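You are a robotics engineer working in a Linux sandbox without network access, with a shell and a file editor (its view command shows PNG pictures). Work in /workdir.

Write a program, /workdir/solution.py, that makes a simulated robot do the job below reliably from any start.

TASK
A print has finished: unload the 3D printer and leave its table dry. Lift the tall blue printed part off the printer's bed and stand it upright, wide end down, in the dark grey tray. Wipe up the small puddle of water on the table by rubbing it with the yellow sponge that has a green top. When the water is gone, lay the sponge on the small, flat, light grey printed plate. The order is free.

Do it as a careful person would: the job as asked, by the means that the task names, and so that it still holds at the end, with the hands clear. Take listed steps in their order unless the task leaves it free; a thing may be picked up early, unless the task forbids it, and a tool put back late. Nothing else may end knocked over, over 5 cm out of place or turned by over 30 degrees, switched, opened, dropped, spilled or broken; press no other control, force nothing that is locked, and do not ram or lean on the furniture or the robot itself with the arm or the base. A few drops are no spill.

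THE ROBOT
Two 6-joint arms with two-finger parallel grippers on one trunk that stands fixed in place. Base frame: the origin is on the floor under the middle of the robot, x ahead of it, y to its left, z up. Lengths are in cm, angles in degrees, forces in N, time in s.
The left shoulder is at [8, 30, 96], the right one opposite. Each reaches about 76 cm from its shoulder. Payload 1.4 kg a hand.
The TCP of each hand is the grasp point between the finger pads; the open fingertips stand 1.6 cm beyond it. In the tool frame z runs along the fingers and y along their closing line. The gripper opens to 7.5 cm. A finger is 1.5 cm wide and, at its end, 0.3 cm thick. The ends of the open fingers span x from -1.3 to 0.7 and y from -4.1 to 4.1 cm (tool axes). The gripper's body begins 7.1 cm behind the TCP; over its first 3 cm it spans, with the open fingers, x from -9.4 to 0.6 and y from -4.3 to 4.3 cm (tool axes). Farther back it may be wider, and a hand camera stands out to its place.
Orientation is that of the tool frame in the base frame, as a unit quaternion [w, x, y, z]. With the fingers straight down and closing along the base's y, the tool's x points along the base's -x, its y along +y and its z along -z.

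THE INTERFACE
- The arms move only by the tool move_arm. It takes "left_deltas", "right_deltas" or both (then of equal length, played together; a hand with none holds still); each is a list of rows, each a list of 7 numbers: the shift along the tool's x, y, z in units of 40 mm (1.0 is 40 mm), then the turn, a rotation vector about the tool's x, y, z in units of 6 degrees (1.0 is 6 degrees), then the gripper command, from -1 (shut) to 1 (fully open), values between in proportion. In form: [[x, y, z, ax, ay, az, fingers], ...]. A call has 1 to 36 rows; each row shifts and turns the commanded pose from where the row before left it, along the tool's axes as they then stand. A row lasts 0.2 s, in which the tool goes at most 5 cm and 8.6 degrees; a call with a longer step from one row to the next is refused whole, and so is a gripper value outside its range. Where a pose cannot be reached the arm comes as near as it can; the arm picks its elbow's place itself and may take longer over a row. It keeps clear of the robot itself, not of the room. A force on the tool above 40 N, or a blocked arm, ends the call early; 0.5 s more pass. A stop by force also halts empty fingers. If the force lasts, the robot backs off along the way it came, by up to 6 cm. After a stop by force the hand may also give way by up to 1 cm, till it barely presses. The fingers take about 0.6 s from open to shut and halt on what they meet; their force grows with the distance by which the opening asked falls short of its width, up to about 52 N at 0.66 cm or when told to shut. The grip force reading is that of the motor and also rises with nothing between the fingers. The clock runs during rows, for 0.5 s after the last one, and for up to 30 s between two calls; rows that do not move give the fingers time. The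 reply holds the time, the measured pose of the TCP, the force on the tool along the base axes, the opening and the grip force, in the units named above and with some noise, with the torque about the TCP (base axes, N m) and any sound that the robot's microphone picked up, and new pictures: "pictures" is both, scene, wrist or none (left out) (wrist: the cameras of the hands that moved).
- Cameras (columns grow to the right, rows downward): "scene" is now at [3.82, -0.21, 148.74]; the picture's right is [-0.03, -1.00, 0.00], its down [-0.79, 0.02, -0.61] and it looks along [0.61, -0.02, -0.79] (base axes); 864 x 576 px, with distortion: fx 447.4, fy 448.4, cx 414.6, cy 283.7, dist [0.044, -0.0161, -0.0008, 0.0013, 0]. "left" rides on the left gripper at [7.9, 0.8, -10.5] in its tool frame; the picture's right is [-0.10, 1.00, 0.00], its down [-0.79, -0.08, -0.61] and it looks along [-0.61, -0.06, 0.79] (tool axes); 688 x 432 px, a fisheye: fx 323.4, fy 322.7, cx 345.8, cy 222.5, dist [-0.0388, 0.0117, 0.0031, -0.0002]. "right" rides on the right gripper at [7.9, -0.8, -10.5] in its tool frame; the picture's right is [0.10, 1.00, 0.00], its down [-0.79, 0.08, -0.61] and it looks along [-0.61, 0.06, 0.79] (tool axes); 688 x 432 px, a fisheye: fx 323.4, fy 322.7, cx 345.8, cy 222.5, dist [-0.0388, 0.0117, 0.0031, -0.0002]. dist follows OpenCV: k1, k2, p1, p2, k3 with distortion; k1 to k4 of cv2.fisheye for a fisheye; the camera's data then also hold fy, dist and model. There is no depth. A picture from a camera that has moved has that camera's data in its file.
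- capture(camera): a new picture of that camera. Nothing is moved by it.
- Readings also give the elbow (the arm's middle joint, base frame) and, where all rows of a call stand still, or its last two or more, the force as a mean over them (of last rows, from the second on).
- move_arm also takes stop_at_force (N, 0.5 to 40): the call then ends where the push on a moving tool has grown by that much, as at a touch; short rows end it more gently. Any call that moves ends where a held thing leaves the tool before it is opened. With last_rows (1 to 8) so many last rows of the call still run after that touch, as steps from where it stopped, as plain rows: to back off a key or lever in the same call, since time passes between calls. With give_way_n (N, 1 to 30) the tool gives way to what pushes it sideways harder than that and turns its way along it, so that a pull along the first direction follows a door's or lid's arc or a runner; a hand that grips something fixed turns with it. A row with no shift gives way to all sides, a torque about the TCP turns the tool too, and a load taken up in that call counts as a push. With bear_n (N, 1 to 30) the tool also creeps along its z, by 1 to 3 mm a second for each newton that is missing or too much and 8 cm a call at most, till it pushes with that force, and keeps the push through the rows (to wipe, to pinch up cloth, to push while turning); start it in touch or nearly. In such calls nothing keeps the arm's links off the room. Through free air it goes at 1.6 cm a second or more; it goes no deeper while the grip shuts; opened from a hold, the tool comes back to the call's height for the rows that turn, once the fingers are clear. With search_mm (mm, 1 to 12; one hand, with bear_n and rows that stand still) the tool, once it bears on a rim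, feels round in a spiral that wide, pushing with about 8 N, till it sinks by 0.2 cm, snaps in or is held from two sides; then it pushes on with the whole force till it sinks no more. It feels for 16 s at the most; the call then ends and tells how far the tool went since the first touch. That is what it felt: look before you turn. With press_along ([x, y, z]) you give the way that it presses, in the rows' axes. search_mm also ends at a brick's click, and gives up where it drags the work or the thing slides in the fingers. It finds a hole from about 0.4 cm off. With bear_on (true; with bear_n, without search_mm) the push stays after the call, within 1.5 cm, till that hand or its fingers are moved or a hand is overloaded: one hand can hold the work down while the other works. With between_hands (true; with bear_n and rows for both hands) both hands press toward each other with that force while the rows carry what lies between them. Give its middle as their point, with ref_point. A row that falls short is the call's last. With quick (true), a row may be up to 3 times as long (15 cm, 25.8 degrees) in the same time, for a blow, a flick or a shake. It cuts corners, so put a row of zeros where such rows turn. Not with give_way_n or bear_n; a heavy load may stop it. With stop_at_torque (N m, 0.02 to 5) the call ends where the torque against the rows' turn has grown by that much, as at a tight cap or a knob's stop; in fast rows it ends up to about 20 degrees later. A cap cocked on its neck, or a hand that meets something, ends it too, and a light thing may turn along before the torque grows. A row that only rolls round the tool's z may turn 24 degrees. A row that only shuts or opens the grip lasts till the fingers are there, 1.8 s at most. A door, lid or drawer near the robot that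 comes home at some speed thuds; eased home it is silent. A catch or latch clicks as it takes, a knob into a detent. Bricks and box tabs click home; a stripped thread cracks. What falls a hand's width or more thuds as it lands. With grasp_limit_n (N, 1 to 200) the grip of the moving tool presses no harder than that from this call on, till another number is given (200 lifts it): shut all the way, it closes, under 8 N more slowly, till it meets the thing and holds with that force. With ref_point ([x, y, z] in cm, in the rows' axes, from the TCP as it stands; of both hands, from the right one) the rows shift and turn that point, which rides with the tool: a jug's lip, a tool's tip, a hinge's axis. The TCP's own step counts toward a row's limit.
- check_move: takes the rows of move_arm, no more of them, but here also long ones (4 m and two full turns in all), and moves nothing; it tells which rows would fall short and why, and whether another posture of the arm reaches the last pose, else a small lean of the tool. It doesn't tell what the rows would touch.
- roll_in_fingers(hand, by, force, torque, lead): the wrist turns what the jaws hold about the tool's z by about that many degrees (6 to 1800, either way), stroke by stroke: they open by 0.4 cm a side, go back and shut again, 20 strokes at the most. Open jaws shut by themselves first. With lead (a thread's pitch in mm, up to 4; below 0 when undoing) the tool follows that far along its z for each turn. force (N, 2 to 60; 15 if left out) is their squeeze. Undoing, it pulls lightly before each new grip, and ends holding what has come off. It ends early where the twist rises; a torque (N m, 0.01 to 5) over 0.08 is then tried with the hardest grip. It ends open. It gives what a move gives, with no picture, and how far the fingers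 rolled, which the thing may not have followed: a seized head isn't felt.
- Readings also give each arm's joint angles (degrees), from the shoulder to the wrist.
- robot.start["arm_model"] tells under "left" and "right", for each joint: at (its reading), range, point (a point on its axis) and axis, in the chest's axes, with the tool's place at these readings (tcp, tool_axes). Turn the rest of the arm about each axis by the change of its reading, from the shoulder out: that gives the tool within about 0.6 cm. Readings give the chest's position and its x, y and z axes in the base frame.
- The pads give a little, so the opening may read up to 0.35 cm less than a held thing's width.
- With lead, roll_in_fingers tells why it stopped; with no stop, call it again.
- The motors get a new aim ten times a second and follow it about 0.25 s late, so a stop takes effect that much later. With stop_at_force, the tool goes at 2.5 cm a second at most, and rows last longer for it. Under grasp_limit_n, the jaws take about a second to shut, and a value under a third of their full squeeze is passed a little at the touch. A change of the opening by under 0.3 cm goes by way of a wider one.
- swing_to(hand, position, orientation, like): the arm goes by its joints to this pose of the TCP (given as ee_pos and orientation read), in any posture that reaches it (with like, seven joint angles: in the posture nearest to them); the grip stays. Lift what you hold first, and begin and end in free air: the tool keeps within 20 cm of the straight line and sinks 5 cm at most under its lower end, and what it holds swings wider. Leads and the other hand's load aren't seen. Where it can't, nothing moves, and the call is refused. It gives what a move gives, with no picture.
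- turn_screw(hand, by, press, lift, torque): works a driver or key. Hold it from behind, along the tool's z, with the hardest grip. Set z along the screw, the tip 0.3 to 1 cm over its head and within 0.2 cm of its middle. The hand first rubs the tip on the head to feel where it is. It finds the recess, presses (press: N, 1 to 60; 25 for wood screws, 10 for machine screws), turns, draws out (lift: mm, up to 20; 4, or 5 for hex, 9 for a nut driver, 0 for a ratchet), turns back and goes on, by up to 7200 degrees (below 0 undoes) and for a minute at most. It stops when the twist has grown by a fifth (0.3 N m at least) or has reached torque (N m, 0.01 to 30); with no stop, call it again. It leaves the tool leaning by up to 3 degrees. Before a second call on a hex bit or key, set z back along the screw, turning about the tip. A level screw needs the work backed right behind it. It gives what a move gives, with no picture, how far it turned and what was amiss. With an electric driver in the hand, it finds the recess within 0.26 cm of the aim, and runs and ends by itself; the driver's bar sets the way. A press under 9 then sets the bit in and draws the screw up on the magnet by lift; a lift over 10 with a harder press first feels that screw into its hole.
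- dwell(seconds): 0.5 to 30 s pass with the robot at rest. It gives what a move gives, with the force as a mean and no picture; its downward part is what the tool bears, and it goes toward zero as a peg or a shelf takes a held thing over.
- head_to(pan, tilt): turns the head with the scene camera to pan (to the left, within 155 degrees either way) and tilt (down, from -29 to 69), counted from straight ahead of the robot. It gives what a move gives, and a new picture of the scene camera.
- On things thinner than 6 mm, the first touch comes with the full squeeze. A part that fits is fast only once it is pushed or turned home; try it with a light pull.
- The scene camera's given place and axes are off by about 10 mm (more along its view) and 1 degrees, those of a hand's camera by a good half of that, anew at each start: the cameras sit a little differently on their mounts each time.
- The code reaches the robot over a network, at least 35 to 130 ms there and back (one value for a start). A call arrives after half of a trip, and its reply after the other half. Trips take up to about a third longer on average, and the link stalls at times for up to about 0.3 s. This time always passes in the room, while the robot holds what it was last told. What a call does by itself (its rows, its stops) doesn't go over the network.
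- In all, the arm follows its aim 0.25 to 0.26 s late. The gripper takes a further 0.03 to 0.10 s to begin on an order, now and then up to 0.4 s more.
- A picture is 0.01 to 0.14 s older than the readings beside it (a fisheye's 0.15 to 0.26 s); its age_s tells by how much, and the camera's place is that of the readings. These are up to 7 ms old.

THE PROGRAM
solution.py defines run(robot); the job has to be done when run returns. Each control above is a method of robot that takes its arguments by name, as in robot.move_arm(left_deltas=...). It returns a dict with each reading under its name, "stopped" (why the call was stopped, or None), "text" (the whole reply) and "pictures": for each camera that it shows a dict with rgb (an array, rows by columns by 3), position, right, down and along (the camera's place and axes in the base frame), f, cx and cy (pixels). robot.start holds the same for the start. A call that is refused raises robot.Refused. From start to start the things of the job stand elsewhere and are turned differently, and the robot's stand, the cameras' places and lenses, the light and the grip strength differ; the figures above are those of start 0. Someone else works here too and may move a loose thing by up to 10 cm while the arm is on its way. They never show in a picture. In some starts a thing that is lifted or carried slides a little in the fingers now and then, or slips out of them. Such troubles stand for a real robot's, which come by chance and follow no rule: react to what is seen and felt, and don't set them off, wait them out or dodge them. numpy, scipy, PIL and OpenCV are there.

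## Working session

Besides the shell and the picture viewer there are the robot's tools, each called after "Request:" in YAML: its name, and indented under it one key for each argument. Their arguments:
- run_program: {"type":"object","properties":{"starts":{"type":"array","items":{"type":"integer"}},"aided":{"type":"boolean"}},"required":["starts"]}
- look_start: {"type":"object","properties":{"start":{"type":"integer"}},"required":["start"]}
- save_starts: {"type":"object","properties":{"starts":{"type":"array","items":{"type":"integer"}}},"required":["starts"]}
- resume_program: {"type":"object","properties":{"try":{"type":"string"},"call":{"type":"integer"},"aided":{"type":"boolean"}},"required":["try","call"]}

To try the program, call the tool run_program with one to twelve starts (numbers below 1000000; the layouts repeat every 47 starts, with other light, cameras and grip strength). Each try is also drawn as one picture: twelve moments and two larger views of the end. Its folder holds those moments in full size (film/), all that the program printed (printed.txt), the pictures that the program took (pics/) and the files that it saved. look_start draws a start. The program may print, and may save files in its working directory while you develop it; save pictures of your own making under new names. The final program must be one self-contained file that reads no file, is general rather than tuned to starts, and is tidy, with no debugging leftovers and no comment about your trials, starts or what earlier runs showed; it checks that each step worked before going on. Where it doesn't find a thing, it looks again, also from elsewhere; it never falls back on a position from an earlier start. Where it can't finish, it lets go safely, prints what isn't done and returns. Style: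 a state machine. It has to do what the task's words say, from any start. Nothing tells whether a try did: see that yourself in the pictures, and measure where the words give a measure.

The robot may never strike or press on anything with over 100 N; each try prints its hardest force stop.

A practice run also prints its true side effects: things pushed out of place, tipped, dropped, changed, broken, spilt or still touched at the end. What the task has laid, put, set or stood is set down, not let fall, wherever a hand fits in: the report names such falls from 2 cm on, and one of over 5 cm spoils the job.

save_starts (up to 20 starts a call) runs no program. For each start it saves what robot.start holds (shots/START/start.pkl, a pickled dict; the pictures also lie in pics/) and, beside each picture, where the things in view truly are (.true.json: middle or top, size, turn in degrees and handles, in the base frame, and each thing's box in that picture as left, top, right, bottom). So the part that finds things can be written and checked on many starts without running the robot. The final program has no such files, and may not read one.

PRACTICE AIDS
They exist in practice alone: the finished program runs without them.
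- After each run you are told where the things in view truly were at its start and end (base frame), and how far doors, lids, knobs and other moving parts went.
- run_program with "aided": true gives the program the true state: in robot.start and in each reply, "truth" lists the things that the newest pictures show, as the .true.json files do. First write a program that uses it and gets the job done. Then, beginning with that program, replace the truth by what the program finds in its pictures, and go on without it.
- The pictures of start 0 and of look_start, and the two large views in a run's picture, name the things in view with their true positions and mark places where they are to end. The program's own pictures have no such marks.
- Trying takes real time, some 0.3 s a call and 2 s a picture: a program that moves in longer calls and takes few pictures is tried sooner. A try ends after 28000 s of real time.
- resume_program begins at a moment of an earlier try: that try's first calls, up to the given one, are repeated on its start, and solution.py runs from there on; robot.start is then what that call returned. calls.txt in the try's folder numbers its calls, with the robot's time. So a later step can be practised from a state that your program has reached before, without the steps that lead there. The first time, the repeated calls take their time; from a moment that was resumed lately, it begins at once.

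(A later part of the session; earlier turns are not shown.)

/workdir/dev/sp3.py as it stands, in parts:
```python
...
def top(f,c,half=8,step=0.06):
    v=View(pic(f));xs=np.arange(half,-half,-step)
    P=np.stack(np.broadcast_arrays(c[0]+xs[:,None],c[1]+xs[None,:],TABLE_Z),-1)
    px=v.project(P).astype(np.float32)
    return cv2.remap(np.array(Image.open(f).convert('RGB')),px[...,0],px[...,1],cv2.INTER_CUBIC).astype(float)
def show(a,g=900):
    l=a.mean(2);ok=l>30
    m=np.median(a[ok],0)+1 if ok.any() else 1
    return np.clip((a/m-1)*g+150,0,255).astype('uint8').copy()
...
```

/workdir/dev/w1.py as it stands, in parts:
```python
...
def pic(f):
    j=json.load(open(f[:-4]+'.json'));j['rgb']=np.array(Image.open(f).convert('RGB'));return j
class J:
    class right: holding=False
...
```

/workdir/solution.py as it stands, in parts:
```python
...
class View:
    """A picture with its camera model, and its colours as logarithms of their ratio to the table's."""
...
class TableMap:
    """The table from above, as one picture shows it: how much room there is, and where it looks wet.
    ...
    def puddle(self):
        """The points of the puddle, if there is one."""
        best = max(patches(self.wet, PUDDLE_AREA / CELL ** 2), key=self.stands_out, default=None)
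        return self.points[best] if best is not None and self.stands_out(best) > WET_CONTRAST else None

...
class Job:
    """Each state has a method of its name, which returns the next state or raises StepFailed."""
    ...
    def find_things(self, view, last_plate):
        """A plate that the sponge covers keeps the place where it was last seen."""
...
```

Request:
resume_program:
  try: "075_start304160"
  call: 89

```text
start 304160: the program ran to its end; ended at 171 s after 11 calls; force stops 0; side effects: sponge is still touched; picture: runs/077_start304160/film.png
truly, at the start (base frame, cm): blue printed part middle [76.0, 18.9, 105.8], turned -90.0 degrees; finished parts tray middle [59.2, -5.7, 91.4], turned 81.0 degrees; sponge middle [41.0, -48.4, 91.6]; grey printed plate middle [43.1, -3.8, 90.7], turned 166.0 degrees; pliers middle [42.2, 54.9, 90.8], turned -90.0 degrees; hex key middle [60.0, 29.0, 90.2], turned -78.0 degrees; printed test cube middle [63.5, 46.0, 91.0], turned 21.0 degrees; printed gear middle [60.0, 55.0, 90.8], turned -90.0 degrees; scrap tub middle [63.0, -42.0, 93.5], turned -90.0 degrees; bed cleaner spray middle [62.0, -69.0, 101.2], turned 60.0 degrees; bed cleaner spray trigger middle [60.5, -71.7, 108.0], turned to -0.0 degrees (shut 0.0, open 20.0)
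truly, at the end (base frame, cm): blue printed part middle [59.3, -5.3, 97.3], turned -115.0 degrees; finished parts tray middle [59.2, -5.7, 91.4], turned 81.0 degrees; sponge middle [43.7, -42.2, 101.9]; grey printed plate middle [43.1, -3.8, 90.7], turned 166.0 degrees; scrap tub middle [63.0, -42.0, 93.5], turned -90.0 degrees; pliers middle [42.2, 54.9, 90.8], turned -90.0 degrees; bed cleaner spray middle [62.0, -69.0, 101.2], turned 60.0 degrees; bed cleaner spray trigger middle [60.5, -71.7, 108.0], turned to -0.0 degrees (shut 0.0, open 20.0); bench scale tare button middle [74.9, -30.5, 91.9], slid to -0.0 (shut 0.0, open 0.2); sanding block middle [80.0, -40.5, 91.5], turned -6.0 degrees; printed gear middle [60.0, 55.0, 90.8], turned -90.0 degrees; feed key middle [70.4, -9.3, 103.0], slid to -0.0 (shut 0.0, open 0.3); stop key middle [70.4, -9.3, 106.1], slid to -0.0 (shut 0.0, open 0.3); home key middle [70.4, -9.3, 99.9], slid to -0.0 (shut 0.0, open 0.3); failed print middle [59.1, 72.2, 91.3], turned -16.0 degrees
truly, parts that move: bed cleaner spray trigger turns from 0 (shut) to 20 (open) degrees: -0 at the start, -0 to -0 on the way, -0 at the end; print bed slides from 0 (shut) to 170 (open) mm: 170 at the start, 170 to 170 on the way, 170 at the end; head cable chain slides from 0 (shut) to 55 (open) mm: 0 at the start, 0 to 0 on the way, 0 at the end; printer gantry slides from 0 (shut) to 168 (open) mm: 0 at the start, 0 to 0.1 on the way, 0.1 at the end; print key slides from 0 (shut) to 3 (open) mm: -0 at the start, -0 to -0 on the way, -0 at the end; heat key slides from 0 (shut) to 3 (open) mm: -0 at the start, -0 to -0 on the way, -0 at the end; bed key slides from 0 (shut) to 3 (open) mm: -0 at the start, -0 to -0 on the way, -0 at the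 end; bed cable chain slides from 0 (shut) to 85 (open) mm: 85 at the start, 85 to 85 on the way, 85 at the end
144.1
0 144.8
1 150.2
2 155.5
3 160.8
4 166.1
5 171.4
```

```bash
cd /workdir; cp dev/final_v8.py solution.py; cmp solution.py dev/final_v8.py && echo restored; ls -d runs/07[5-9]_start538313 runs/07[5-9]_start304160; ls runs/076_*/pics runs/077_*/pics
```

```text
restored
runs/075_start304160
runs/075_start538313
runs/076_start538313
runs/077_start304160
runs/076_start538313/pics:
116_right.json
116_right.png
117_right.json
117_right.png
120_right.json
120_right.png
123_right.json
123_right.png
125_right.json
125_right.png
128_right.json
128_right.png
130_right.json
130_right.png

runs/077_start304160/pics:
112_right.json
112_right.png
113_right.json
113_right.png
115_right.json
115_right.png
118_right.json
118_right.png
120_right.json
120_right.png
123_right.json
123_right.png
125_right.json
125_right.png
```

```bash
cd /workdir/dev; cat > gl.py <<'E'
from sp3 import *
rows=[]
for s,r in ((538313,'076'),(304160,'077')):
    d=f'/workdir/runs/075_start{s}'
    fs=[f for f in sorted(glob.glob(d+'/pics/*scene.png')) if int(os.path.basename(f)[:3])]
    v=View(pic(fs[0]));c=TableMap(v,Job.find_things(J,v,None)).puddle().mean(0)
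    hs=sorted(glob.glob(f'/workdir/runs/{r}_start{s}/pics/*right.png'))[1:]
    rows.append(np.hstack([show(cv2.GaussianBlur(top(h,c,9,0.065),(0,0),1.2)) for h in hs]))
Image.fromarray(np.vstack(rows)).save('gl.jpg',quality=92)
E
timeout 120 python3 gl.py; cmp ../solution.py final_v8.py && echo final-in-place
```

```text
final-in-place
```

View /workdir/dev/gl.jpg

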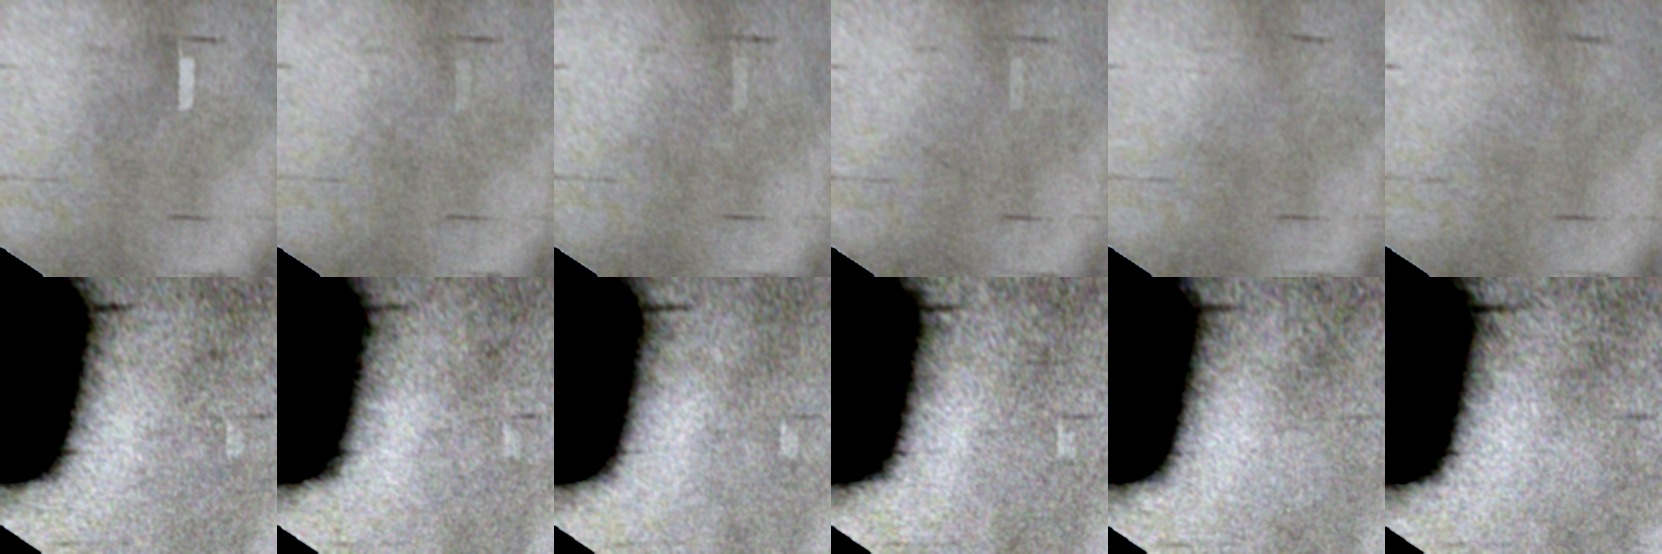

